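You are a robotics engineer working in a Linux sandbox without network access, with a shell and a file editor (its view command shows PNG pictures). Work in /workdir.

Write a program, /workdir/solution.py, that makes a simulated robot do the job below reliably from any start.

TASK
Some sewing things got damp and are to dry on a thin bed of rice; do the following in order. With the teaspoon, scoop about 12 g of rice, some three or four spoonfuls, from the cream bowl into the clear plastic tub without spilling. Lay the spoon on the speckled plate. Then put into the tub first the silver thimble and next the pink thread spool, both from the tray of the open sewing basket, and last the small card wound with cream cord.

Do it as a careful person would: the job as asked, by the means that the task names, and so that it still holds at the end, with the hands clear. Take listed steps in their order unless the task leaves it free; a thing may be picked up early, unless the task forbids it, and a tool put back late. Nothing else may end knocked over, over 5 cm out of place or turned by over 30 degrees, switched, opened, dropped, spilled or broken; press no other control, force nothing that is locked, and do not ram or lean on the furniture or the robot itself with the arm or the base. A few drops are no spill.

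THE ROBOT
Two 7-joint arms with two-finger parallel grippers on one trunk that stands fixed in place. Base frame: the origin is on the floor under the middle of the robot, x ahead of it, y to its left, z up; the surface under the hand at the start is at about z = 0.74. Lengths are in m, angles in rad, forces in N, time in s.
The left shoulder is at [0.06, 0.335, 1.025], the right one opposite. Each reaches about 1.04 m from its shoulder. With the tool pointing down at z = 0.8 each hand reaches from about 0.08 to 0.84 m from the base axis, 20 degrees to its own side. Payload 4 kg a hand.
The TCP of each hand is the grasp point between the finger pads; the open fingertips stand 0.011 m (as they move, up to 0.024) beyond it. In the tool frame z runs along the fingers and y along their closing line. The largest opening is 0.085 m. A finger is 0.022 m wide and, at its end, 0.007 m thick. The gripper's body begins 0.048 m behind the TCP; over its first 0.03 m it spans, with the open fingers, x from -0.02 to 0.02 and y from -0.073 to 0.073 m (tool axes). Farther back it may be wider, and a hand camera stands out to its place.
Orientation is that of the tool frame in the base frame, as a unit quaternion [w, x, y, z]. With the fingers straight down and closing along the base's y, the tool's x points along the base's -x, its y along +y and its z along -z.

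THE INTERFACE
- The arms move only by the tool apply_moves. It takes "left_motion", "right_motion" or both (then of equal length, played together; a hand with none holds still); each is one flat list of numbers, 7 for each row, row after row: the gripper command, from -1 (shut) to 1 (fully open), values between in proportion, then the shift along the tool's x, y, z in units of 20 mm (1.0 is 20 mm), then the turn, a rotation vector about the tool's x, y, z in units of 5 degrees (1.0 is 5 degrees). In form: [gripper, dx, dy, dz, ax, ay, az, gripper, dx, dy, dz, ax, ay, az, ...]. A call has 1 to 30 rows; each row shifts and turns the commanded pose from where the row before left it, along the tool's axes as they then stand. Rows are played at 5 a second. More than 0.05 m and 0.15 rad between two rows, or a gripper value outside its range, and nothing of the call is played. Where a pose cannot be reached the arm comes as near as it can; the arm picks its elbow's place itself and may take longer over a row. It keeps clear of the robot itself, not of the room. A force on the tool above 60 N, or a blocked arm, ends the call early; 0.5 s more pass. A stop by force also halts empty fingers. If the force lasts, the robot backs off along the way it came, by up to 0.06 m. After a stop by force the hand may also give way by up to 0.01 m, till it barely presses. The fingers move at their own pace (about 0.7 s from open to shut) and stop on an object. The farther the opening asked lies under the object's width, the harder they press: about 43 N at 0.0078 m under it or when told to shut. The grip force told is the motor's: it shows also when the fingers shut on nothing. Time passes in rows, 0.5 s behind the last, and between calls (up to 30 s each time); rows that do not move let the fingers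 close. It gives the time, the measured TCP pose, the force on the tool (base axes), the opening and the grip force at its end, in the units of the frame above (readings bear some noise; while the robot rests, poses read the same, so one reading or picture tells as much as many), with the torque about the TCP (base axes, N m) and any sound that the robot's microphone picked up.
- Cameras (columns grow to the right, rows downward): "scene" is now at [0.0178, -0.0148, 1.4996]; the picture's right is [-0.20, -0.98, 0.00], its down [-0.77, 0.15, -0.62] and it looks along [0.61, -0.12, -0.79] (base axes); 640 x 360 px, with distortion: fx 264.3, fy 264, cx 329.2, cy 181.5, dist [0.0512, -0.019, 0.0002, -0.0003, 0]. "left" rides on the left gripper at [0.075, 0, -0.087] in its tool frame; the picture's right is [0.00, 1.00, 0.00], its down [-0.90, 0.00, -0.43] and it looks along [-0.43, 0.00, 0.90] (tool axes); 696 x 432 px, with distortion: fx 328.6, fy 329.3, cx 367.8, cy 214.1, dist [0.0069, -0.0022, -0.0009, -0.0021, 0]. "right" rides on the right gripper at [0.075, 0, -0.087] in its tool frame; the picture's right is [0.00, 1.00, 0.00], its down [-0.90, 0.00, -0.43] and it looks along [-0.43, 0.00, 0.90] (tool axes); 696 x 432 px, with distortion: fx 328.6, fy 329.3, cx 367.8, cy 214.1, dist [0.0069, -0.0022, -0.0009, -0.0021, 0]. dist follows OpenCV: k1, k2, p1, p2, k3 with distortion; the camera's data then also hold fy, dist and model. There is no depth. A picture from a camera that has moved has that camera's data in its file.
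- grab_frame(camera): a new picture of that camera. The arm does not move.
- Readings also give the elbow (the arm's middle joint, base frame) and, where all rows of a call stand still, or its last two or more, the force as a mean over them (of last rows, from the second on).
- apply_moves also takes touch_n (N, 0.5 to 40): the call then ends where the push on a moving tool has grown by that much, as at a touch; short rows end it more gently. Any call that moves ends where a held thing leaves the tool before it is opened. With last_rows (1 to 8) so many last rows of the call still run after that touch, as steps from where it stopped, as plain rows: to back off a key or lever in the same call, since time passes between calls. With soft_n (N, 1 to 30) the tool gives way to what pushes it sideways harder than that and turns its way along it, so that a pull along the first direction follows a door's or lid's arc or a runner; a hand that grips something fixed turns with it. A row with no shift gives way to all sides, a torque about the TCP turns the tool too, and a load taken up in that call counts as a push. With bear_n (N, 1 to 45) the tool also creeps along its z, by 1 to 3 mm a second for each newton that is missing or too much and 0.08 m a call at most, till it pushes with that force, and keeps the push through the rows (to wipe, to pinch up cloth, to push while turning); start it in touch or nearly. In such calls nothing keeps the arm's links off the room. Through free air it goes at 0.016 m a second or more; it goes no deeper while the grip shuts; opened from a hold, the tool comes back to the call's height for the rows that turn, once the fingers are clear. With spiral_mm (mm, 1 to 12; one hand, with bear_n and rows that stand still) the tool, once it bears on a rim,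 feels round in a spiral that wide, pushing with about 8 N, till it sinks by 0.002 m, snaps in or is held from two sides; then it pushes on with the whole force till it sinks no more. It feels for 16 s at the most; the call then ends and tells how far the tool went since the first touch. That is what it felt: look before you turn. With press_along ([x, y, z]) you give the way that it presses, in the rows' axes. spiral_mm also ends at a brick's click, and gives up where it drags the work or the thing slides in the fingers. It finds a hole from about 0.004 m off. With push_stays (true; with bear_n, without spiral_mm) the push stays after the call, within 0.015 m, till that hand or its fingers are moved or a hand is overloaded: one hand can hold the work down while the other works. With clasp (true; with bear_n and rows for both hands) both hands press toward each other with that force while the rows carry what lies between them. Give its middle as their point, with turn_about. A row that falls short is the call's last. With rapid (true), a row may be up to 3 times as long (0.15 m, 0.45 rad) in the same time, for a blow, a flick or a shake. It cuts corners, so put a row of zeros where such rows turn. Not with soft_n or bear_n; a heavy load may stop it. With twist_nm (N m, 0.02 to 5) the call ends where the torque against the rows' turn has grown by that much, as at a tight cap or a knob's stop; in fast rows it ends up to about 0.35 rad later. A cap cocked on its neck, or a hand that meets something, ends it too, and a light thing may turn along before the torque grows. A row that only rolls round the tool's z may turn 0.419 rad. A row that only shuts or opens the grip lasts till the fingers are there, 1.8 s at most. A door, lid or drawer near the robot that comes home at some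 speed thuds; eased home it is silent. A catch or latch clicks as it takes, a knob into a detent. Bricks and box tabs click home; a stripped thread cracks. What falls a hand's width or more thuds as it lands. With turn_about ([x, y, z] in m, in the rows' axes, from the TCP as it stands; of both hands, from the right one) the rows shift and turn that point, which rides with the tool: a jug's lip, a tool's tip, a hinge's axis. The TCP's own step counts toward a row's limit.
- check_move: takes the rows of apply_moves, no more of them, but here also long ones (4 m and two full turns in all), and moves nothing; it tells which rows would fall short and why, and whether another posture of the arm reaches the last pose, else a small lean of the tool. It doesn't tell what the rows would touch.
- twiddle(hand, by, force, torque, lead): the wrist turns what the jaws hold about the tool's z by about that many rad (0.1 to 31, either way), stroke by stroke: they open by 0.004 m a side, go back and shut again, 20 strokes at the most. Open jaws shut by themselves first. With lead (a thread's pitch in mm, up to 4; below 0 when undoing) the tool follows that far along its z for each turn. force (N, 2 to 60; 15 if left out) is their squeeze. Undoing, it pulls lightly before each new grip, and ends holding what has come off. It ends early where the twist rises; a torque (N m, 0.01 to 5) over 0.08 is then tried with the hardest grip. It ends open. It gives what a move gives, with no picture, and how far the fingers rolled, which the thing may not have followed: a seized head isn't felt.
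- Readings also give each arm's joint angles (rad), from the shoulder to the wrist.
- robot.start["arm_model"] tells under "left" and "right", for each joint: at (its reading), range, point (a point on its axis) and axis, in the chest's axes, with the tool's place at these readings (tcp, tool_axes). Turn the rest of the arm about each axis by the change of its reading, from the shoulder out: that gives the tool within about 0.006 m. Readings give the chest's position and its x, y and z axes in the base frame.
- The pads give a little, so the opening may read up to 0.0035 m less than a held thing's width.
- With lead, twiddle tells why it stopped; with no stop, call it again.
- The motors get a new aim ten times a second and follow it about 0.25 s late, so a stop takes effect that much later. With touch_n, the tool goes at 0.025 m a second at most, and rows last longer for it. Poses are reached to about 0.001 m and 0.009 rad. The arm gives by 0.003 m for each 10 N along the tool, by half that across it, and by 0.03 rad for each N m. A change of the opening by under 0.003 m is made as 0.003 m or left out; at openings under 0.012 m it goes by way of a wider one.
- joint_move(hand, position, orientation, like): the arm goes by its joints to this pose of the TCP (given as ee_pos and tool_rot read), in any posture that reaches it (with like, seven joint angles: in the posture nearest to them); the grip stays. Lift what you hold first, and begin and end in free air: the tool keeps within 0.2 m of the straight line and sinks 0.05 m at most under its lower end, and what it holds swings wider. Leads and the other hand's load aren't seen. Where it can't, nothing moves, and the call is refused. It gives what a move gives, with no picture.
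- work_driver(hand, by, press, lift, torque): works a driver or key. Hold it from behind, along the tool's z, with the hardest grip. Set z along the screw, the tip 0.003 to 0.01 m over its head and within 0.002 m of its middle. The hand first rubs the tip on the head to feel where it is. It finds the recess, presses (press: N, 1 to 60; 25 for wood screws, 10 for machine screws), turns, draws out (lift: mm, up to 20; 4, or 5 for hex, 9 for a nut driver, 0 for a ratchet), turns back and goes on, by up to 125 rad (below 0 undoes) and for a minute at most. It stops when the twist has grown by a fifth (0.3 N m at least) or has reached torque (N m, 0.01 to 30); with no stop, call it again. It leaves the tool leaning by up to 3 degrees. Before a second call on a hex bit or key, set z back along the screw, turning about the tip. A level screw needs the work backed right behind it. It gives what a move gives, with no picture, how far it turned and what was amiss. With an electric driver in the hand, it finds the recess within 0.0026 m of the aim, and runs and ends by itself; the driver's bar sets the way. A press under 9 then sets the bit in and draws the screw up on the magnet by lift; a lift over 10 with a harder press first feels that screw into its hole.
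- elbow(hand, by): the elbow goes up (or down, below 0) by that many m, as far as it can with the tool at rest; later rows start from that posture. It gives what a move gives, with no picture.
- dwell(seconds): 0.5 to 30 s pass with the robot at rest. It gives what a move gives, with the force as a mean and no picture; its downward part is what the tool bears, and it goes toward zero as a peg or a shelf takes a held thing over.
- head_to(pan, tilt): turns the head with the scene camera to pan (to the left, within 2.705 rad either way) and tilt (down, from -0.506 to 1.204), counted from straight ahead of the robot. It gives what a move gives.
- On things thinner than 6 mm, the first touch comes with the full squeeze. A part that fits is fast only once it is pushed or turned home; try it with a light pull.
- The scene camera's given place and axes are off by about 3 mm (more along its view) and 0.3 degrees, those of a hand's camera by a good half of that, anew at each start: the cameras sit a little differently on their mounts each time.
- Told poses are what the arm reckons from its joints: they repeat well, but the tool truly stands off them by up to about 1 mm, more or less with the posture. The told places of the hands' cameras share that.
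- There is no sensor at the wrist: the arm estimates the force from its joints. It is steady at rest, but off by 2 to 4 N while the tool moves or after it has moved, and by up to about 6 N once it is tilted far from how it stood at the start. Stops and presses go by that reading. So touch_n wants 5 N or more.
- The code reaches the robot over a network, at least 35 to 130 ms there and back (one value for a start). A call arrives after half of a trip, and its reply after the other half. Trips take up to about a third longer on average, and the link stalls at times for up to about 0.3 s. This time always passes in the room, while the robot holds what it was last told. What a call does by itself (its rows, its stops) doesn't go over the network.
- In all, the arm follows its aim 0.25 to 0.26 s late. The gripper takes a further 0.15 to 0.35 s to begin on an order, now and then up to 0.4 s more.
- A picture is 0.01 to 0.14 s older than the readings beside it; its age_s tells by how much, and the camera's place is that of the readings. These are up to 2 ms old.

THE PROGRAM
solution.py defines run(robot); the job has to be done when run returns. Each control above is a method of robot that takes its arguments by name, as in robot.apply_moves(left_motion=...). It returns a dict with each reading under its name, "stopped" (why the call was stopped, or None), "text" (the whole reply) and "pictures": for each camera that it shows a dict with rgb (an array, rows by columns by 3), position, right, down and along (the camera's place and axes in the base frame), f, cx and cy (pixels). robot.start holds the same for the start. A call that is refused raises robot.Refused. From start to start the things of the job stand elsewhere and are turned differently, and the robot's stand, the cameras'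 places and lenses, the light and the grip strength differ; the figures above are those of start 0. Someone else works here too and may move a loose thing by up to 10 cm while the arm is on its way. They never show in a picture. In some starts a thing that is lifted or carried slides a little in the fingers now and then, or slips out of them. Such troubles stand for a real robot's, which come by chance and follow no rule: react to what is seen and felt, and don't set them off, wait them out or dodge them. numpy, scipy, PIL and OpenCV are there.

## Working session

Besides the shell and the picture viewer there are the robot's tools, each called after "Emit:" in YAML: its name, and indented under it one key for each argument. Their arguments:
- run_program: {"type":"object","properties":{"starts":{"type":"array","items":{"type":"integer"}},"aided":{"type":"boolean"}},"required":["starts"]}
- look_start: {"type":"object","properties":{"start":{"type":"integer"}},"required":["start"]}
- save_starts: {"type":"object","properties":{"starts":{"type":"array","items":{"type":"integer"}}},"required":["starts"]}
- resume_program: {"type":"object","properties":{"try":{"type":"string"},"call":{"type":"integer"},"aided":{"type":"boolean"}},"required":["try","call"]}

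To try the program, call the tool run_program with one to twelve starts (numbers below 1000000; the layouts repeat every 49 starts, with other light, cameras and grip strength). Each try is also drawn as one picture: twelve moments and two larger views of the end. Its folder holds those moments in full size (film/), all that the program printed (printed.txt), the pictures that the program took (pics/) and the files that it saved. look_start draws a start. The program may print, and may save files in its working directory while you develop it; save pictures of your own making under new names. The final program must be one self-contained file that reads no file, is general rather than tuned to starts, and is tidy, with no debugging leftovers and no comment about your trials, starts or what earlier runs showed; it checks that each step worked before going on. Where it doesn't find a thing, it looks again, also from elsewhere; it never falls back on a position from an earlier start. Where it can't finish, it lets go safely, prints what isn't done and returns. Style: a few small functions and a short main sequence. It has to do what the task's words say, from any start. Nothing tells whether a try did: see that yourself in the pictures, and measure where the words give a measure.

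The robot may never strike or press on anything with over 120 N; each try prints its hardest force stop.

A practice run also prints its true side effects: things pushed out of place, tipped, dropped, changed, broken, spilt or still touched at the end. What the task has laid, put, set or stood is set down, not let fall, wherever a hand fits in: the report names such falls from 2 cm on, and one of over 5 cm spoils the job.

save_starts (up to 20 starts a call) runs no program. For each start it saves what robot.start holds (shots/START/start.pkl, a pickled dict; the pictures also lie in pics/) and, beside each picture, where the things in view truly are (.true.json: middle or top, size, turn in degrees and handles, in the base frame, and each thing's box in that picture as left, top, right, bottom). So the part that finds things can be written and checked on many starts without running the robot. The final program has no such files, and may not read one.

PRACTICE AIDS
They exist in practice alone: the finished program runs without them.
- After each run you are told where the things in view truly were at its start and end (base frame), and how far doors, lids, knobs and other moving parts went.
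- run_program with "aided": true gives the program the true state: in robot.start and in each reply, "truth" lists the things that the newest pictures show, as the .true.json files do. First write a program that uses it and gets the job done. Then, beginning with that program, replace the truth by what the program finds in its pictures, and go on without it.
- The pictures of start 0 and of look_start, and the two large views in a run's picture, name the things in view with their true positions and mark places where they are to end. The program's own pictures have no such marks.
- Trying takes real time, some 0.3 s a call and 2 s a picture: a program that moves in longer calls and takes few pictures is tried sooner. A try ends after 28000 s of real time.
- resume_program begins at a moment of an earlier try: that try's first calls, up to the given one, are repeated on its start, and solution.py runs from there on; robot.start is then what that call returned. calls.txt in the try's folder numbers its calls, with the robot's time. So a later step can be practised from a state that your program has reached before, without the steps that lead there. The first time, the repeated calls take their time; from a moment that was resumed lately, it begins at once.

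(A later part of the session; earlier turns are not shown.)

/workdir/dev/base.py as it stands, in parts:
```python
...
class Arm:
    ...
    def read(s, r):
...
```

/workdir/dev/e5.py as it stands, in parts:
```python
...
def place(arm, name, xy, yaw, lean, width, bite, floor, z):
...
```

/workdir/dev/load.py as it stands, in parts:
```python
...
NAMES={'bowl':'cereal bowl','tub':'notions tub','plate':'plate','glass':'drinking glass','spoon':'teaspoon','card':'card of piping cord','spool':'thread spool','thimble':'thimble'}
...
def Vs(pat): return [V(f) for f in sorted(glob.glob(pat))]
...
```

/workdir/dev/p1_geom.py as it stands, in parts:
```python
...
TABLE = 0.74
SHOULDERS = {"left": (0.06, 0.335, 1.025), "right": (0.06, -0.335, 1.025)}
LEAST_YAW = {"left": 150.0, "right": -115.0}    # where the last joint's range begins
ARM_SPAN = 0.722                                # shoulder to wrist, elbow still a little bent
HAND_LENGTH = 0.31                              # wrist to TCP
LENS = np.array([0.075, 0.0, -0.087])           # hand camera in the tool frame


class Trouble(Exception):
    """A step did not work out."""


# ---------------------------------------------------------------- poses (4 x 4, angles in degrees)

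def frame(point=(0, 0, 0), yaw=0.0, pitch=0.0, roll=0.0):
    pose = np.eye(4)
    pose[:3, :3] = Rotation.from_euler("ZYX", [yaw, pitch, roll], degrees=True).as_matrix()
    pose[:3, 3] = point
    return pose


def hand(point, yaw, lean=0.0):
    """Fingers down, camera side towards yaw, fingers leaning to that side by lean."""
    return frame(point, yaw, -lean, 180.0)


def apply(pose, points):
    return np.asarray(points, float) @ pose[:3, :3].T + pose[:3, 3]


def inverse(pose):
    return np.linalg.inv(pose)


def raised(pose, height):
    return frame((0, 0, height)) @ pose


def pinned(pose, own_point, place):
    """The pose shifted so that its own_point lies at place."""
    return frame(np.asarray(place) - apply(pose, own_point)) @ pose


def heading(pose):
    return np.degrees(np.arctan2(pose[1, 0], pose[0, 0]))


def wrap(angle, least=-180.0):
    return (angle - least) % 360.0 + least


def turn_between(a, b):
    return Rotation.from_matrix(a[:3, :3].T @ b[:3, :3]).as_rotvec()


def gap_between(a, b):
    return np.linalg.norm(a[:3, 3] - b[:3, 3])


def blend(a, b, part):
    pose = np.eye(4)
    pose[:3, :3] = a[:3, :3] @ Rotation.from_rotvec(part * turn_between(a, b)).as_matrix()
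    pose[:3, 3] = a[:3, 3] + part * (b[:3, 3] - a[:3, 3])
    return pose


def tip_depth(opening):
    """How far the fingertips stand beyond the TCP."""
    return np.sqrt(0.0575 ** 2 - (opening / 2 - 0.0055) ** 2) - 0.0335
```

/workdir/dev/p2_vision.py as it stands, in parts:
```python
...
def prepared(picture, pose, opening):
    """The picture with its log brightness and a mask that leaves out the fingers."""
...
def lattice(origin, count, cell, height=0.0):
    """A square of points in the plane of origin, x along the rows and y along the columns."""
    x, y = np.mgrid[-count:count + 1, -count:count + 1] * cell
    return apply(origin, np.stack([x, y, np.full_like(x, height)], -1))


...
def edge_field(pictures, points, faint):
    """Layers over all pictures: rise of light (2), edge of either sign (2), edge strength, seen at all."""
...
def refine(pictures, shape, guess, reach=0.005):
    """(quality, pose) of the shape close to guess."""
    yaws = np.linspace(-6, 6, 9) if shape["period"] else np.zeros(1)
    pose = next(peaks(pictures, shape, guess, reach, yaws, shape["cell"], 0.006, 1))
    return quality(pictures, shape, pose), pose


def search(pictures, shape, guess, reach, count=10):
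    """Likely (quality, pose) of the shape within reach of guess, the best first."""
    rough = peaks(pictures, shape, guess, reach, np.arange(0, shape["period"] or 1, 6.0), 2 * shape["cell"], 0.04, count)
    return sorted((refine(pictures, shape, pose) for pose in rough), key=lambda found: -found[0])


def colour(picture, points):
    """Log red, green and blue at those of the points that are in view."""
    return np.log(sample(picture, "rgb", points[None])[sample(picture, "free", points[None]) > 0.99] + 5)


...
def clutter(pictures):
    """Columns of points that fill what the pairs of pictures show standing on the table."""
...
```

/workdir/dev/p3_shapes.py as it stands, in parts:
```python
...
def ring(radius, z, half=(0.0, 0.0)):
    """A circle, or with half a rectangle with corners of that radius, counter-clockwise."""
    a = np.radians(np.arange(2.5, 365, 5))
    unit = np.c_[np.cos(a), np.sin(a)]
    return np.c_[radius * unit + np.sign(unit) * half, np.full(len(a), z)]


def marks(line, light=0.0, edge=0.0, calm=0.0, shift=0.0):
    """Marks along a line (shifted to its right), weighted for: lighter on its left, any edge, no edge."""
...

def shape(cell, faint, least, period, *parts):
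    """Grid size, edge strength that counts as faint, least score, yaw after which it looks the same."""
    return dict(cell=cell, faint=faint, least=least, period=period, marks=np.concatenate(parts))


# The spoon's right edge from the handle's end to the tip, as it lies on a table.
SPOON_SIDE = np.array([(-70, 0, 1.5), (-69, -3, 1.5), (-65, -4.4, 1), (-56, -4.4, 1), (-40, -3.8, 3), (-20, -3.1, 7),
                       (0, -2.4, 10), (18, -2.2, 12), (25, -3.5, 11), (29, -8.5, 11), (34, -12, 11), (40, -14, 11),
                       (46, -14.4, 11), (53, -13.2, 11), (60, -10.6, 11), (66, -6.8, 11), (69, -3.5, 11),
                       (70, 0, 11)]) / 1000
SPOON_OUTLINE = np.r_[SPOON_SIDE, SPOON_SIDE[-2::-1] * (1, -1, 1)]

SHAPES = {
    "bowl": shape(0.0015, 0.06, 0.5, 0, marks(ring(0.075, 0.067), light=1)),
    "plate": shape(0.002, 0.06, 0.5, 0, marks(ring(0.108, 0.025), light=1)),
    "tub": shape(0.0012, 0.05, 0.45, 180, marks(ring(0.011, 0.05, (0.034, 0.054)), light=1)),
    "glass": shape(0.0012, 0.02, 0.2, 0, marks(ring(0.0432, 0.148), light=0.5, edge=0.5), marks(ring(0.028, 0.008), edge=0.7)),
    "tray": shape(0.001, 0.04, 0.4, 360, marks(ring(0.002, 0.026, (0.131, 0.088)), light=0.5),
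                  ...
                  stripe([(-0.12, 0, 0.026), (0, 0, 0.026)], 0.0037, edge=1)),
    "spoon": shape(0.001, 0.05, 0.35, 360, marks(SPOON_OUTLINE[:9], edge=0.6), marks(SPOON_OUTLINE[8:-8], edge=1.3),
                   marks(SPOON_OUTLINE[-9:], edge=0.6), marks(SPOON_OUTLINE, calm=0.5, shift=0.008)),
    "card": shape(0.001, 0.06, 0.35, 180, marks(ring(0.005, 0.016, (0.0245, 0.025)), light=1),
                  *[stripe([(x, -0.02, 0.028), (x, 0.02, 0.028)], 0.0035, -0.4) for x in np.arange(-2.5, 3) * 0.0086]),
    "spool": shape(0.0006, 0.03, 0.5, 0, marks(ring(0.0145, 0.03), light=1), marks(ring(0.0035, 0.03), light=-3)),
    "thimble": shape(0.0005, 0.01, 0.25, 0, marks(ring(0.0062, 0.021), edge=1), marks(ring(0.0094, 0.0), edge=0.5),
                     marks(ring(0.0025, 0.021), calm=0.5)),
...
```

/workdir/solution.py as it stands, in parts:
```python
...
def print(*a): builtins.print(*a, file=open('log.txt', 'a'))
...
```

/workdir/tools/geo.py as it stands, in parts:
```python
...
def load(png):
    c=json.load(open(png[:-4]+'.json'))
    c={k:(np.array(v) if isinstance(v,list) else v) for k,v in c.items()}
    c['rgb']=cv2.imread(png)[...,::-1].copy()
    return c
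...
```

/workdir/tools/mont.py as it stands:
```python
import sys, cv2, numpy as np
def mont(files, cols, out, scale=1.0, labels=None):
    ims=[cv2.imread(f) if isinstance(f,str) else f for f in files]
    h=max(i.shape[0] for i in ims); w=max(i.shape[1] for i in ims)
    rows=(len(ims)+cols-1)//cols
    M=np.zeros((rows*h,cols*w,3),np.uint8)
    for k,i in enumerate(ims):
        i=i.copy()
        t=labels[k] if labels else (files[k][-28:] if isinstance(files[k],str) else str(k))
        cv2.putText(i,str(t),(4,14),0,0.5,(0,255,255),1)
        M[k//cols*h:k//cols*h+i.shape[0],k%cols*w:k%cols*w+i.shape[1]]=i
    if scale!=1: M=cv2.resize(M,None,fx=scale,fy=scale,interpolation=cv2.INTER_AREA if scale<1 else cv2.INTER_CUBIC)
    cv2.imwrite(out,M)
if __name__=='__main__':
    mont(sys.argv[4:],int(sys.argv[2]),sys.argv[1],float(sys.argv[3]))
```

View /workdir/view/b.png

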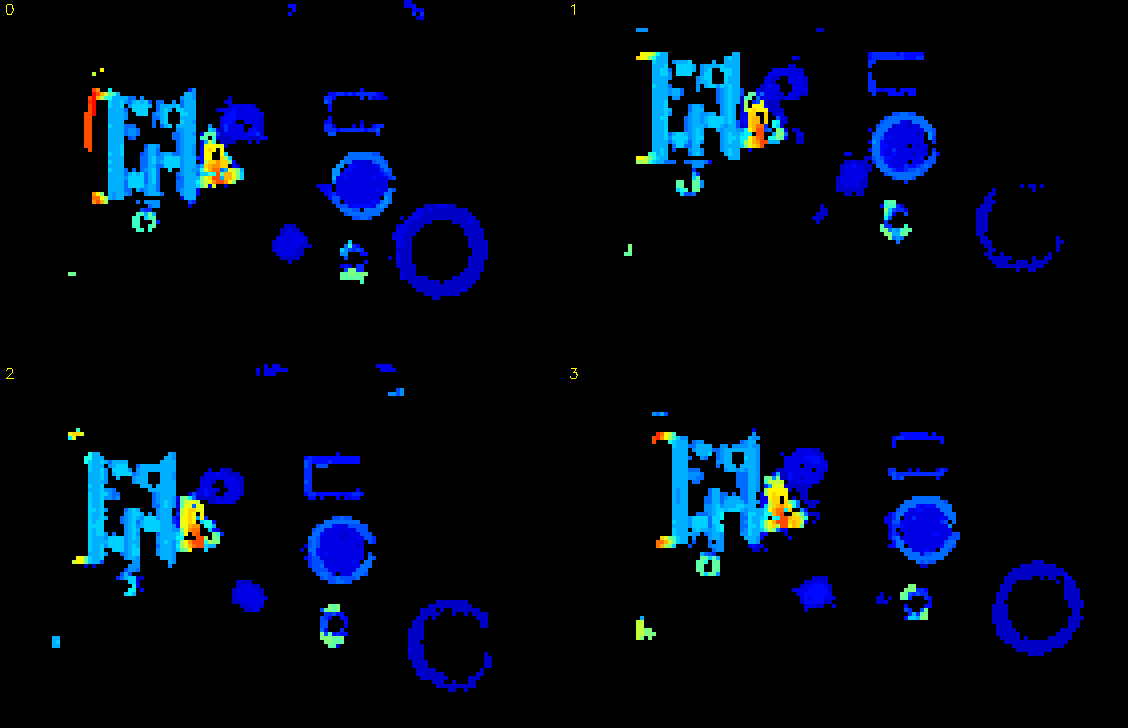

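View /workdir/view/s.png

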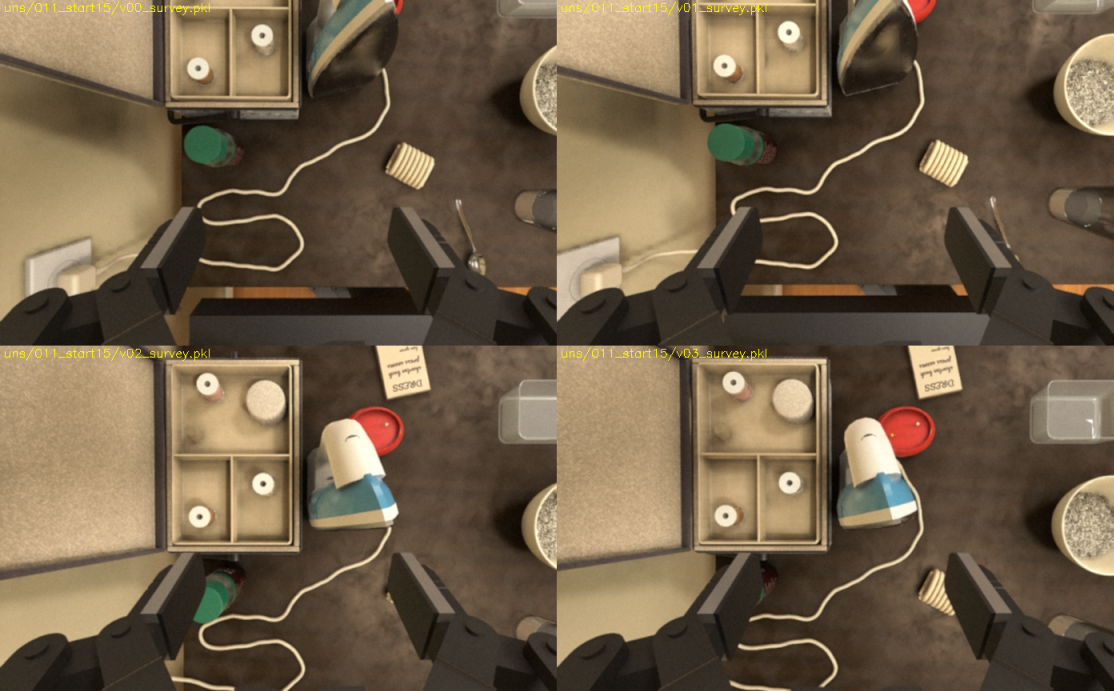

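```bash
cd /workdir && python - <<'E'
s=open('dev/p3_shapes.py').read()
a=s.index("def shape(cell");b=s.index("# The spoon's right edge")
s=s[:a]+'''def shape(cell, faint, least, period, *parts):
    """Grid size, edge strength that counts as faint, least quality, yaw after which it looks the same."""
    return dict(cell=cell, faint=faint, least=least, period=period, marks=np.concatenate(parts))


def wall(foot, rim, height, half=(0.0, 0.0)):
    """Points on a round or rounded wall whose radius goes from foot to rim."""
    rings = np.linspace((foot, 0.0), (rim, height), int(height / 0.015) + 2)
    return np.concatenate([marks(ring(radius, z, half))[::6, :3] for radius, z in rings])


def sheet(corner, *sides):
    a, b = [np.linspace((0, 0, 0), side, int(np.linalg.norm(side) / 0.01) + 2) for side in sides]
    return (corner + a[:, None] + b).reshape(-1, 3)


'''+s[b:]
s=s.replace('"bowl": shape(0.0015, 0.06, 0.5,','"bowl": shape(0.0015, 0.06, 0.45,').replace('"plate": shape(0.002, 0.06, 0.5,','"plate": shape(0.002, 0.06, 0.4,')
s=s.replace('"tub": shape(0.0012, 0.05, 0.45,','"tub": shape(0.0012, 0.05, 0.3,').replace('"glass": shape(0.0012, 0.02, 0.2,','"glass": shape(0.0012, 0.02, 0.15,')
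s=s.replace('"spoon": shape(0.001, 0.05, 0.35,','"spoon": shape(0.001, 0.05, 0.25,').replace('"card": shape(0.001, 0.06, 0.35,','"card": shape(0.001, 0.06, 0.3,').replace('"thimble": shape(0.0005, 0.01, 0.25,','"thimble": shape(0.0005, 0.01, 0.12,')
s=s.rstrip('\n')+'''

BODIES = {
    "bowl": wall(0.06, 0.076, 0.068),
    "plate": wall(0.08, 0.108, 0.026),
    "tub": wall(0.005, 0.011, 0.05, (0.034, 0.054)),
    "glass": wall(0.032, 0.043, 0.148),
    "tray": np.r_[wall(0.003, 0.003, 0.026, (0.117, 0.0755)), wall(0.002, 0.002, 0.088, (0.133, 0.092)) - (0, 0, 0.07),
                  sheet((0, -0.08, 0), (0, 0.16, 0), (0, 0, 0.026)), sheet((-0.12, 0, 0), (0.12, 0, 0), (0, 0, 0.026)),
                  sheet((-0.135, 0.095, 0.019), (0.27, 0, 0), (0, 0.058, 0.179))],
    "spoon": marks(SPOON_OUTLINE)[::10, :3],
    "card": wall(0.005, 0.005, 0.028, (0.03, 0.025)),
    "spool": wall(0.0145, 0.0145, 0.03),
    "thimble": wall(0.0095, 0.0065, 0.021),
}
'''
open('dev/p3_shapes.py','w').write(s)
E
cat > dev/p4_room.py <<'E'


# ---------------------------------------------------------------- where the things are

def is_pink(pictures, pose):
    """Whether the spool's thread, seen from the side, is pink against its white end."""
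    tints = []
    for picture in pictures:
        x, y, z = picture["position"] - pose[:3, 3]
        side = [(0.0125 * np.cos(a), 0.0125 * np.sin(a), height)
                for a in np.arctan2(y, x) + np.linspace(-0.5, 0.5, 7) for height in (0.006, 0.009, 0.012, 0.015)]
        thread, end = colour(picture, pose[:3, 3] + side), colour(picture, apply(pose, ring(0.009, 0.03)))
        if np.hypot(x, y) > 0.25 * z and len(thread) and len(end):
            tints.append((np.median(thread, 0) - np.median(end, 0)) @ (1, -2, 1))
    return bool(tints) and np.median(tints) > 0.04


class Room:
    """What is known of the table: the places of the things, and the clutter besides them."""

    def __init__(self):
        self.places, self.clutter, self.overview = {}, np.zeros((0, 3)), []

    def confirm(self, name, pictures):
        """Whether the thing is about where it was; notes its exact place."""
        fit, pose = refine(pictures, SHAPES[name], self.places[name], 0.008)
        if fit > SHAPES[name]["least"]:
            self.places[name] = pose
        return fit > SHAPES[name]["least"]

    def find(self, name, pictures, guess, reach):
        """Whether the thing is within reach of guess; notes its place."""
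        for fit, pose in search(pictures, SHAPES[name], frame(guess), reach):
            if fit > SHAPES[name]["least"] and (name != "spool" or is_pink(pictures, pose)):
                turned = SHAPES[name]["period"] == 180 and heading(pose) > 90
                self.places[name] = pose @ frame(yaw=180 * turned)
                return True
        return False

    def take_in(self, pictures):
        """Notes the clutter in the pairs of pictures, apart from the known things."""
        self.overview, points = pictures[::2], clutter(pictures)
        for name, pose in self.places.items():
            body = apply(pose, BODIES[name])[:, :2]
            if name == "tray":
                points = points[KDTree(body).query(points[:, :2])[0] > 0.015]
            else:
                points = points[np.linalg.norm(points[:, :2] - pose[:2, 3], axis=1)
                                > np.linalg.norm(body - pose[:2, 3], axis=1).max() + 0.015]
        self.clutter = points

    def cloud(self, *ignored):
        bodies = [apply(pose, BODIES[name]) for name, pose in self.places.items() if name not in ignored]
        return np.concatenate([self.clutter, *bodies])

    def free_spots(self, size, near, ignored):
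        """Middles of bare patches of table of that size, the roomiest and those nearest to near first."""
        points = lattice(frame((0.52, -0.03, TABLE)), 140, 0.002)
        field = edge_field(self.overview, points, 0.1)
        bare = (cv2.blur(field[4], (3, 3)) < 0.15) & (field[5] > 0.5)
        roomy = cv2.distanceTransform(np.pad(bare, 1).astype(np.uint8), cv2.DIST_L2, 5)[1:-1, 1:-1] * 0.002 > size
        spots = points[::10, ::10][roomy[::10, ::10]]
        space = KDTree(self.cloud(ignored)[:, :2]).query(spots[:, :2])[0]
        merit = np.minimum(space, size + 0.07) - 0.2 * np.linalg.norm(spots[:, :2] - near[:2], axis=1)
        return spots[np.argsort(-merit)][:8]


def hand_boxes(opening, load):
    """Boxes (low corner, high corner) round the hand's half with positive y and what it holds."""
    inner, tip = opening / 2, tip_depth(opening)
    finger = [(-0.011, inner, tip - 0.05, 0.011, inner + out, tip - back)
              for out, back in ((0.008, 0), (0.014, 0.024), (0.02, 0.031), (0.026, 0.038))]
    rest = [(-0.02, 0, -0.11, 0.02, inner + 0.032, tip - 0.045), (-0.02, 0, -0.105, 0.02, 0.064 + inner / 4, -0.06),
            (-0.038, 0, -0.14, 0.038, 0.045, -0.065), (0, 0, -0.14, 0.094, 0.02, -0.083), (-0.05, 0, -0.36, 0.075, 0.05, -0.14)]
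    return np.r_[finger, rest, np.c_[load, load][load[:, 1] >= 0]]


def clearance(pose, boxes, cloud, most=0.03):
    """The distance between the hand at that pose and the cloud."""
    points = apply(inverse(pose), cloud)
    points[:, 1] = np.abs(points[:, 1])
    near = points[((points > boxes[:, :3].min(0) - most) & (points < boxes[:, 3:].max(0) + most)).all(1), None]
    outside = np.maximum(boxes[:, :3] - near, near - boxes[:, 3:]).clip(0)
    return np.sqrt((outside ** 2).sum(2).min(initial=most ** 2))
E
cat > dev/p5_arm.py <<'E'


# ---------------------------------------------------------------- an arm

class Arm:
    def __init__(self, robot, side, room):
        self.robot, self.side, self.room = robot, side, room
        self.command = 1.0
        self.held = self.grip = None        # name of the held thing, the hand's pose in that thing's frame
        self.note(robot.start)

    def note(self, reply):
        self.pose = frame(reply[self.side + "_ee_pos"])
        self.pose[:3, :3] = Rotation.from_quat(np.roll(reply[self.side + "_tool_rot"], -1)).as_matrix()
        self.opening = reply[self.side + "_finger_gap"]

    def look(self):
        return prepared(self.robot.grab_frame(camera=self.side)["pictures"][self.side], self.pose, self.opening)

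    def rows(self, poses, step, turn):
        rows, last = [], self.pose
        for pose in poses:
            spin = turn_between(last, pose)
            count = int(max(gap_between(last, pose) / step, np.linalg.norm(spin) / turn)) + 1
            shift = (pose[:3, 3] - last[:3, 3]) / count
            rows += [[self.command, *(shift @ blend(last, pose, k / count)[:3, :3] / 0.02), *np.degrees(spin / count) / 5]
                     for k in range(count)]
            last = pose
        return np.array(rows)

    def play(self, rows, **stops):
        """Whether the rows ran to their end."""
        for first in range(0, len(rows), 30):
            reply = self.robot.apply_moves(**{self.side + "_motion": rows[first:first + 30].ravel().tolist()}, **stops)
            self.note(reply)
            if self.held and self.opening < 0.003:
                self.room.places[self.held] = frame((*self.pose[:2, 3], TABLE))
                name, self.held = self.held, None
                raise Trouble(f"the {name} slipped out")
            if reply["stopped"]:
                return False
        return True

    def follow(self, poses, step=0.04, turn=0.13):
        if not self.play(self.rows(poses, step, turn)) or gap_between(self.pose, poses[-1]) > 0.008:
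            raise Trouble(f"the {self.side} arm was held up")

    def feel(self, goal):
        """Moves towards goal until it touches something."""
        self.play(self.rows([goal], 0.004, 0.05), touch_n=6)

    def fingers(self, opening):
        self.command, self.held = float(np.clip(opening / 0.0425 - 1, -1, 1)), None
        self.play(np.array([[self.command, 0, 0, 0, 0, 0, 0]]))

    def boxes(self):
        return hand_boxes(self.opening, apply(inverse(self.grip), BODIES[self.held]) if self.held else np.zeros((0, 3)))

    def in_reach(self, pose):
        """By the wrist's place, which also has to stay off the wall on the left."""
        wrist = apply(pose, (0, 0, -HAND_LENGTH))
        return 0.31 < np.linalg.norm(wrist - SHOULDERS[self.side]) < ARM_SPAN and wrist[1] < max(pose[1, 3], 0.36) + 0.003

    def sweep(self, a, b):
        """Poses from a to b, turning the way that the wrist allows."""
        first, last = [wrap(np.degrees(np.arctan2(p[0, 1], -p[1, 1])), LEAST_YAW[self.side]) for p in (a, b)]
        count = int(max(gap_between(a, b) / 0.036, abs(last - first) / 14)) + 1
        return [pinned(frame(yaw=first + part * (last - first)) @ blend(frame(yaw=-first) @ a, frame(yaw=-last) @ b, part),
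                       (0, 0, 0), blend(a, b, part)[:3, 3]) for part in np.arange(1, count + 1) / count]

    def route(self, goal):
        """The lowest way to goal that is clear of everything."""
        boxes, cloud, ends = self.boxes(), self.room.cloud(self.held), (self.pose, goal)
        for height in np.arange(min(end[2, 3] for end in ends), 1.15, 0.025):
            a, b = [raised(end, max(height - end[2, 3], 0)) for end in ends]
            if min(clearance(end, boxes, cloud) for end in (a, b)) < 0.025:
                continue
            straight = self.sweep(a, b)
            vias = [frame(detour) @ straight[len(straight) // 2] for detour in DETOURS]
            for way in [straight] + [self.sweep(a, via) + self.sweep(via, b) for via in vias]:
                if all(map(self.in_reach, way)) and all(clearance(pose, boxes, cloud) >= 0.025 for pose in way):
                    return [a, *way, goal]
        return None

    def passes_check(self, poses):
        poses = [poses[k] for k in sorted(set(np.linspace(0, len(poses) - 1, 28).round().astype(int)))]
        return "every row is in reach" in self.robot.check_move(**{self.side + "_motion": self.rows(poses, 9, 9).ravel().tolist()})

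    def ranked(self, options, ignored, enough, least):
        """The options that are in reach: those with enough clearance in their order, then the others by their clearance."""
        boxes, cloud, tight = self.boxes(), self.room.cloud(self.held, ignored), []
        for option in options:
            if all(map(self.in_reach, option)):
                space = min(clearance(pose, boxes, cloud) for pose in option)
                if space >= enough:
                    yield option
                elif space >= least:
                    tight.append((space, option))
        yield from (option for _, option in sorted(tight, key=lambda pair: -pair[0]))

    def begin(self, options, ignored=None, enough=0.012, least=0.002, pace=1.0):
        """Goes to the start of the best option (a list of poses) that can be done, and returns that option."""
        for option in itertools.islice(self.ranked(options, ignored, enough, least), 12):
            way = self.route(option[0])
            if way and self.passes_check(way + option[1:]):
                self.follow(way, 0.04 * pace, 0.13 * pace)
                return option
        raise NoRoom(f"the {self.side} hand has no room")

    def go(self, goal):
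        self.begin([[goal]])
E
python - <<'E'
s=open('/workdir/dev/p1_geom.py').read()
s=s.replace('''    """A step did not work out."""
''','''    """A step did not work out."""


class NoRoom(Trouble):
    """None of the ways to do a step is clear and in reach."""
''')
s=s.replace('''# hand camera in the tool frame
''','''# hand camera in the tool frame
DETOURS = [(x * size, y * size, 0) for size in (0.07, 0.15) for x, y in ((1, 0), (0, 1), (-1, 0), (0, -1))]
''')
open('/workdir/dev/p1_geom.py','w').write(s)
E
```

```text
(no output)
```

```bash
cd /workdir && cat > dev/p6_steps.py <<'E'


# ---------------------------------------------------------------- looking for things

STATIONS = {"left": (360, [(0.42, 0.33), (0.5, 0.24), (0.62, 0.26), (0.76, 0.26)]),
            "right": (90, [(0.38, -0.02), (0.6, -0.02), (0.6, -0.26), (0.38, -0.22), (0.42, -0.5)])}
RESTS = {"left": hand((0.6, 0.35, 1.09), 360, 15), "right": hand((0.55, -0.33, 1.02), 0, 15)}


def overhead(point, yaw):
    """The hand pose whose camera is at that point and looks straight down."""
    return pinned(hand((0, 0, 0), yaw, 25), LENS, point)


def yaws_near(yaw, step=15):
    return sorted(range(0, 360, step), key=lambda other: abs(wrap(other - yaw)))


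def tour(arm, shift):
    """Pairs of pictures of the arm's side of the table."""
    yaw, stations = STATIONS[arm.side]
    pictures = []
    for station, side in itertools.product(stations, (-0.02, 0.02)):
        arm.go(overhead((*np.add(station, shift), 1.2), yaw) @ frame((0, side, 0)))
        pictures.append(arm.look())
    return pictures


def survey(left, right):
    """Finds all things of the job, from other places too if need be."""
    room = left.room
    for shift in ((0, 0), (0.04, -0.04), (-0.03, -0.02)):
        basket = tour(left, shift)
        left.go(RESTS["left"])
        table = tour(right, shift)
        for name in ("bowl", "tub", "plate", "spoon", "card", "glass"):
            room.find(name, table[::2], (0.55, -0.2, TABLE), 0.42)
        if room.find("tray", basket[::2], (0.66, 0.3, TABLE + 0.07), 0.2):
            for name in ("thimble", "spool"):
                room.find(name, basket[2:], room.places["tray"][:3, 3], 0.125)
        room.take_in(basket + table)
        missing = set(SHAPES) - set(room.places) - {"glass"}
        if not missing:
            return
    raise Trouble("not found: " + ", ".join(sorted(missing)))


def look_for(arm, name):
    """Searches round the thing's last place, from ever higher up."""
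    last, pictures = arm.room.places[name][:3, 3], []
    for offset, reach in (((-0.02, 0, 0.27), 0.11), ((0, -0.04, 0.32), 0.13), ((-0.04, 0.02, 0.4), 0.2), ((0, -0.06, 0.42), 0.3)):
        arm.begin([[overhead(last + offset, yaw)] for yaw in yaws_near(heading(arm.pose))], pace=0.5 if arm.held else 1)
        pictures.append(arm.look())
        if arm.room.find(name, pictures, last, reach):
            return
    raise Trouble(f"the {name} is not to be seen")


def approach(arm, name, options, **how):
    """Begins the best option (hand poses in the thing's frame), sees from there where the thing is, returns the poses."""
    places = arm.room.places
    for _ in range(4):
        before = places[name]
        option = arm.begin([[before @ pose for pose in option] for option in options], **how)
        if arm.room.confirm(name, [arm.look()]):
            return [places[name] @ inverse(before) @ pose for pose in option]
        look_for(arm, name)
    raise Trouble(f"the {name} could not be made out from close by")


# ---------------------------------------------------------------- picking up and setting down

WIDTHS = {"spoon": 0.008, "thimble": 0.018, "spool": 0.029, "card": 0.06}
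BITES = {"thimble": 0.01, "spool": 0.013, "card": 0.013}     # height of the fingertips over the thing's foot


def grasp(name, yaw, lean, along=0.0):
    """A hand pose in the thing's frame."""
    height = BITES.get(name, 0.011 * abs(np.sin(np.radians(lean))) + 0.0007)
    return frame(yaw=yaw) @ pinned(hand((0, 0, 0), 0, lean), (0, 0, tip_depth(WIDTHS[name])), (along, 0, height))


def pick(arm, name, grasps, **how):
    arm.fingers(WIDTHS[name] + 0.014)
    options = [[raised(pose, 0.05), raised(pose, 0.02), pose] for pose in grasps]
    above, near, goal = approach(arm, name, options, ignored=name, **how)
    arm.follow([near])
    arm.feel(goal)
    if gap_between(arm.pose, goal) < 0.004:
        arm.fingers(0)
    if abs(arm.opening - WIDTHS[name]) > 0.004:
        arm.fingers(WIDTHS[name] + 0.014)
        arm.follow([above])
        raise Trouble(f"the {name} was missed")
    arm.held, arm.grip = name, inverse(arm.room.places[name]) @ arm.pose
    if name != "spoon":
        arm.grip = frame(yaw=-heading(arm.grip)) @ arm.grip
    arm.follow([above], step=0.015)


def landing(arm, place, height=0.06):
    return [raised(place @ arm.grip, rise) for rise in (height, 0.025, 0)]


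def set_down(arm, poses, press=0.004):
    """Lowers the held thing until it touches, lets go and draws back."""
    above, near, goal = poses
    arm.follow([near], step=0.015)
    arm.feel(raised(goal, -press))
    if arm.pose[2, 3] > goal[2, 3] + 0.015:
        arm.follow([above], step=0.015)
        raise Trouble(f"something is in the way of the {arm.held}")
    arm.room.places[arm.held] = goal @ inverse(arm.grip)
    arm.fingers(arm.opening + 0.007)
    arm.follow([raised(goal, 0.03)], step=0.01)
    arm.follow([above])


def put_on_table(arm, near, yaws, size=0.04):
    spots = arm.room.free_spots(size, near, arm.held)
    set_down(arm, arm.begin([landing(arm, frame(spot, yaw), 0.04) for spot in spots for yaw in yaws], enough=0.025))


# ---------------------------------------------------------------- the rice

TIP = (0.07, 0.0, 0.011)
# The spoon's tip through the bowl: ahead of the bowl's middle, over the table, and how steeply it points down.
STROKE = [(0.03, 0.1, 0), (-0.03, 0.09, 58), (-0.03, 0.04, 60), (-0.025, 0.025, 58), (-0.015, 0.015, 52), (0, 0.014, 44),
          (0.02, 0.015, 38), (0.035, 0.019, 31.5), (0.045, 0.026, 26.5), (0.053, 0.036, 21), (0.056, 0.05, 14.5),
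          (0.052, 0.07, 5), (0.04, 0.085, 0)]


def spoon_at(arm, tip, turn):
    return pinned(turn, TIP, tip) @ arm.grip


def take_spoon(arm):
    """Takes the spoon by its handle from behind; where there is no room for that, it is first moved into the open."""
    from_behind = grasp("spoon", 0, 25, -0.02)
    try:
        pick(arm, "spoon", [from_behind], least=0.006)
    except NoRoom:
        pick(arm, "spoon", [grasp("spoon", yaw, lean, along * (1 if yaw == 0 else -1))
                            for along in (-0.015, 0.005, -0.04) for lean in (10, 25, 0, -15) for yaw in (0, 180)])
        put_on_table(arm, arm.pose[:3, 3], (-30, -60, 0, 30), size=0.08)
        pick(arm, "spoon", [from_behind], least=0.006)


def scoop(arm, heading_wanted):
    options = [[frame(yaw=yaw) @ spoon_at(arm, (x, 0, z), frame(pitch=pitch)) for x, z, pitch in STROKE]
               for yaw in yaws_near(heading_wanted)]
    poses = approach(arm, "bowl", options, ignored="bowl")
    arm.follow(poses[1:3], step=0.02)
    level = poses[-1] @ inverse(arm.grip)
    shake = [level @ frame(pitch=pitch, roll=roll) @ arm.grip for pitch, roll in ((0, 7), (0, -7), (4, 0), (0, 0))]
    arm.follow(poses[3:] + shake, step=0.006, turn=0.05)


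def tipping(arm, place, yaw, aside):
    """Hand poses in the tub's frame that tip the spoon out at that place, over its tip or somewhat aside of it."""
    tilts = ((0, 0.09), (10, 0.07), (25, 0.052), (45, 0.038), (68 + abs(aside) / 4, 0.033))
    return [spoon_at(arm, (*place, z), frame(yaw=yaw + aside, pitch=tilt) @ frame(yaw=-aside)) for tilt, z in tilts]


def pour(arm, place):
    yaws = yaws_near(heading(inverse(arm.room.places["tub"]) @ arm.pose))
    options = [tipping(arm, place, yaw, aside) for aside in (0, -25, 25, -45, 45) for yaw in yaws]
    poses = approach(arm, "tub", options, enough=0.007, pace=0.4)
    arm.follow(poses[1:], step=0.008, turn=0.07)
    arm.follow(poses[-2::-1])


def rice_in_tub(arm):
    """Grams of rice, by how much of the tub's floor it covers."""
    above = arm.room.places["tub"][:3, 3] + (0, 0, 0.24)
    arm.begin([[pinned(frame(yaw=yaw, roll=roll) @ arm.grip, LENS, above)]
               for yaw in yaws_near(heading(arm.pose)) for roll in (25, -25)])
    arm.look()
    return 0


def fill_tub(arm):
    take_spoon(arm)
    for yaw, place in ((60, (0, -0.025)), (105, (0, 0.02)), (35, (0, -0.003))):
        scoop(arm, yaw)
        pour(arm, place)
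        rice_in_tub(arm)


def lay_spoon(arm):
    if not arm.held:
        take_spoon(arm)
    options = [landing(arm, frame((0, 0, 0.008), yaw), 0.11) for yaw in yaws_near(heading(arm.pose))]
    set_down(arm, approach(arm, "plate", options, enough=0.01))
    arm.look()


# ---------------------------------------------------------------- the sewing things

SLOTS = {"thimble": (-0.018, 0.036), "spool": (0.021, 0.031), "card": (0.0, -0.016)}


def bring_over(left, name):
    """The right hand does not reach the tray, nor the left one the tub: the thing changes hands on the table."""
    pick(left, name, [grasp(name, yaw, lean) for lean in (0, 10, -10, 20, -20) for yaw in yaws_near(330)], enough=0.01)
    put_on_table(left, left.room.places["tub"][:3, 3] + (-0.2, 0.25, 0), yaws_near(heading(left.pose), 30))
    left.look()
    left.go(RESTS["left"])


def put_in_tub(left, right, name):
    room = right.room
    if room.places[name][2, 3] > TABLE + 0.03:
        right.go(RESTS["right"])
        bring_over(left, name)
    if name == "card":
        pick(right, name, [grasp(name, yaw, 20, -0.008) for yaw in sorted((0, 180), key=lambda yaw: abs(wrap(yaw + heading(room.places[name]))))])
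    else:
        pick(right, name, [grasp(name, yaw, 20) for yaw in yaws_near(0)])
    poses = approach(right, "tub", [landing(right, frame((*SLOTS[name], 0.009)), 0.09)], ignored="tub", least=0)
    set_down(right, poses, press=0)
    right.look()


def run(robot):
    room = Room()
    left, right = Arm(robot, "left", room), Arm(robot, "right", room)
    survey(left, right)
    fill_tub(right)
    lay_spoon(right)
    for name in SLOTS:
        put_in_tub(left, right, name)
    right.go(RESTS["right"])
E
python - <<'E'
import pickle,numpy as np
P=np.array([[*pickle.load(open(f'/workdir/shots/{k}/start.pkl','rb'))[s+'_ee_pos']] for k in range(49) for s in ('left','right')]).reshape(49,6)
print(P.min(0),P.max(0))
E
```

```text
[ 0.4172  0.1054  1.0012  0.4012 -0.3771  1.0015] [ 0.5306  0.2759  1.1319  0.5653 -0.1274  1.1258]
```

```bash
cd /workdir && cat > dev/fake.py <<'E'
exec(open('dev/load.py').read())
import json
if not os.path.exists('dev/clut.pkl'):
    pickle.dump(clutter(Vs('runs/011_start6/v*.pkl')),open('dev/clut.pkl','wb'))
CL=pickle.load(open('dev/clut.pkl','rb'))
def truth(k):
    T={}
    for c in ('scene','left','right'):
        for t in json.load(open(f'shots/{k}/pics/000_{c}.true.json')): T[t['name']]=t
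    return T
class Fake:
    def __init__(s,k):
        s.start=pickle.load(open(f'shots/{k}/start.pkl','rb'));s.r=dict(s.start);s.t=0;s.calls=0;s.pics=0;s.log=[];s.width=.008
    def apply_moves(s,touch_n=None,**m):
        (key,rows),=m.items();side=key[:-7];s.calls+=1
        P=frame(s.r[side+'_ee_pos']);P[:3,:3]=Rotation.from_quat(np.roll(s.r[side+'_tool_rot'],-1)).as_matrix()
        for row in np.reshape(rows,(-1,7)):
            assert np.linalg.norm(row[1:4])*.02<=.05 and np.radians(np.linalg.norm(row[4:])*5)<=.15
            D=frame(row[1:4]*.02);D[:3,:3]=Rotation.from_rotvec(np.radians(row[4:]*5)).as_matrix();P=P@D;s.t+=.2
        s.t+=.6
        s.r[side+'_ee_pos']=P[:3,3];s.r[side+'_tool_rot']=np.roll(Rotation.from_matrix(P[:3,:3]).as_quat(),1)
        s.r[side+'_finger_gap']=(row[0]+1)*.0425 if row[0]>-1 else s.width
        return dict(s.r,stopped=None)
    def check_move(s,**m): s.calls+=1;return {'every row is in reach':1}
def setup(k):
    rb=Fake(k);T=truth(k);room=Room()
    g=next(np.array(T[n]['centre'])-c for n,c in (('cereal bowl',(.59,-.2,0)),('drinking glass',(.405,-.178,0)),('notions tub',(.77,-.18,0))) if n in T);off=np.array([g[0],g[1],0])
    for n,c in dict(bowl=(.59,-.2,TABLE),tub=(.77,-.18,TABLE),glass=(.405,-.178,TABLE),tray=(.69,.319,.81),thimble=(.725,.375,.81),spool=(.785,.35,.81)).items(): room.places[n]=frame(off+c)
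    for n in ('plate','spoon','card'):
        t=T.get(NAMES[n]) or dict(centre=(.4,-.45),yaw=0)
        if NAMES[n] not in T: print('no',n)
        room.places[n]=frame((*t['centre'][:2],TABLE),0 if n=='plate' else t['yaw'])
    c=CL[CL[:,1]>.06]+off+(.05,0,0)
    globals()['clutter']=lambda p:c
    room.take_in([])
    return rb,room
Room.confirm=lambda s,n,p:True
def _look(s): s.robot.pics+=1
Arm.look=_look
def _spots(self,size,near,ignored):
    spots=lattice(frame((0.52,-0.03,TABLE)),14,.02).reshape(-1,3)
    off=self.places['bowl'][:3,3]-(.59,-.2,TABLE)
    q=spots-off
    spots=spots[(q[:,0]>.23+size)&(q[:,1]<.2-np.clip(q[:,0]-.4,0,.2)*.7-size)]
    space = KDTree(self.cloud(ignored)[:, :2]).query(spots[:, :2])[0]
    merit = np.minimum(space, size + 0.07) - 0.2 * np.linalg.norm(spots[:, :2] - near[:2], axis=1)
    return spots[np.argsort(-merit)][:8]
Room.free_spots=_spots
_pick=pick
def pick(arm,name,grasps,**how):
    arm.robot.width=WIDTHS[name];_pick(arm,name,grasps,**how)
    arm.robot.log.append('%s%s y%d l%d'%(arm.side[0],name[:3],heading(arm.pose),np.degrees(np.arcsin(arm.pose[2,0]))))
_route=Arm.route
def route(s,goal):
    w=_route(s,goal)
    if w and s.held: s.robot.log.append('^%d'%(100*(max(p[2,3] for p in w)-TABLE)))
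    return w
Arm.route=route
_begin=Arm.begin
def begin(s,options,**k):
    o=_begin(s,options,**k)
    if len(o)==5:
        S=o[0]@inverse(s.grip);E=o[-1]@inverse(s.grip)
        s.robot.log.append('pour(%d,%d)'%(heading(S),np.degrees(np.arcsin(-E[2,1]))))
    return o
Arm.begin=begin
for k in eval(sys.argv[1]):
    rb,room=setup(k);t=time.time()
    globals()['survey']=lambda l,r:(l.follow([RESTS['left']]),r.follow([overhead((.42,-.5,1.2),90)]))
    Room_=Room;globals()['Room']=lambda:room
    try: run(rb)
    except Trouble as e: rb.log.append('!!! '+str(e))
    globals()['Room']=Room_
    print(k,np.round(room.places['bowl'][:2,3],2),'%ds %dc %dp cpu%d'%(rb.t,rb.calls,rb.pics,time.time()-t),' '.join(rb.log),flush=True)
E
OMP_NUM_THREADS=1 python dev/fake.py "[0,1,2,32]"
```

```text
Traceback (most recent call last):
  File "/workdir/dev/fake.py", line 68, in <module>
    rb,room=setup(k);t=time.time()
            ~~~~~^^^
  File "/workdir/dev/fake.py", line 26, in setup
    rb=Fake(k);T=truth(k);room=Room()
                 ~~~~~^^^
  File "/workdir/dev/fake.py", line 9, in truth
    for t in json.load(open(f'shots/{k}/pics/000_{c}.true.json')): T[t['name']]=t
                                                                     ~^^^^^^^^
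TypeError: string indices must be integers, not 'str'
```

```bash
cd /workdir && head -c 400 shots/0/pics/000_scene.true.json; echo; sed -i "s|for t in json.load(open(f'shots/{k}/pics/000_{c}.true.json')): T|for t in json.load(open(f'shots/{k}/pics/000_{c}.true.json'))['things']: T|" dev/fake.py; OMP_NUM_THREADS=1 python dev/fake.py "[0,1,2,32]"
```

```text
{"time_s": 0.0, "things": [{"name": "teaspoon", "centre": [0.359, -0.006, 0.747], "size": [0.14, 0.029, 0.014], "yaw": -86.0, "tilt": 0, "foot_top_z": [0.74, 0.754], "handles": [[0.358, 0.013, 0.747]], "box": [282, 242, 327, 259]}, {"name": "cereal bowl", "centre": [0.59, -0.2, 0.774], "size": [0.15, 0.148, 0.068], "yaw": 90.0, "tilt": 0, "foot_top_z": [0.74, 0.808], "box": [328, 156, 372, 192]}, 
0 [ 0.59 -0.2 ] 261s 132c 25p cpu2 rspo y-86 l25 ^12 ^12 pour(-44,-24) ^13 ^14 ^12 pour(-44,-24) ^13 ^14 ^12 pour(-44,-24) ^13 ^14 lthi y-90 l0 ^24 rthi y-90 l20 ^13 lspo y0 l10 ^20 rspo y0 l20 ^13 rcar y17 l20 ^12
1 [ 0.59 -0.15] 257s 132c 25p cpu2 rspo y-23 l25 ^12 ^12 pour(-44,-24) ^13 ^14 ^12 pour(-44,-24) ^13 ^14 ^12 pour(-44,-24) ^13 ^14 lthi y-90 l-9 ^22 rthi y-75 l20 ^13 lspo y0 l10 ^25 rspo y0 l20 ^13 rcar y13 l20 ^12
2 [ 0.64 -0.2 ] 270s 145c 26p cpu2 rspo y65 l9 ^11 rspo y-29 l24 ^15 ^12 pour(75,24) ^13 ^14 ^12 pour(-30,-44) ^13 ^14 ^12 pour(75,24) ^13 ^14 lthi y-105 l-10 ^17 rthi y-105 l20 ^13 lspo y0 l20 ^17 rspo y0 l20 ^13 rcar y-70 l19 ^12
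32 [ 0.59 -0.15] 275s 147c 26p cpu3 rspo y93 l25 ^19 rspo y-29 l25 ^15 ^12 pour(-44,-24) ^13 ^14 ^12 pour(-44,-24) ^13 ^14 ^12 pour(-44,-24) ^13 ^14 lthi y-90 l-9 ^27 rthi y-60 l20 ^13 lspo y0 l10 ^17 rspo y0 l20 ^13 rcar y43 l20 ^12
```

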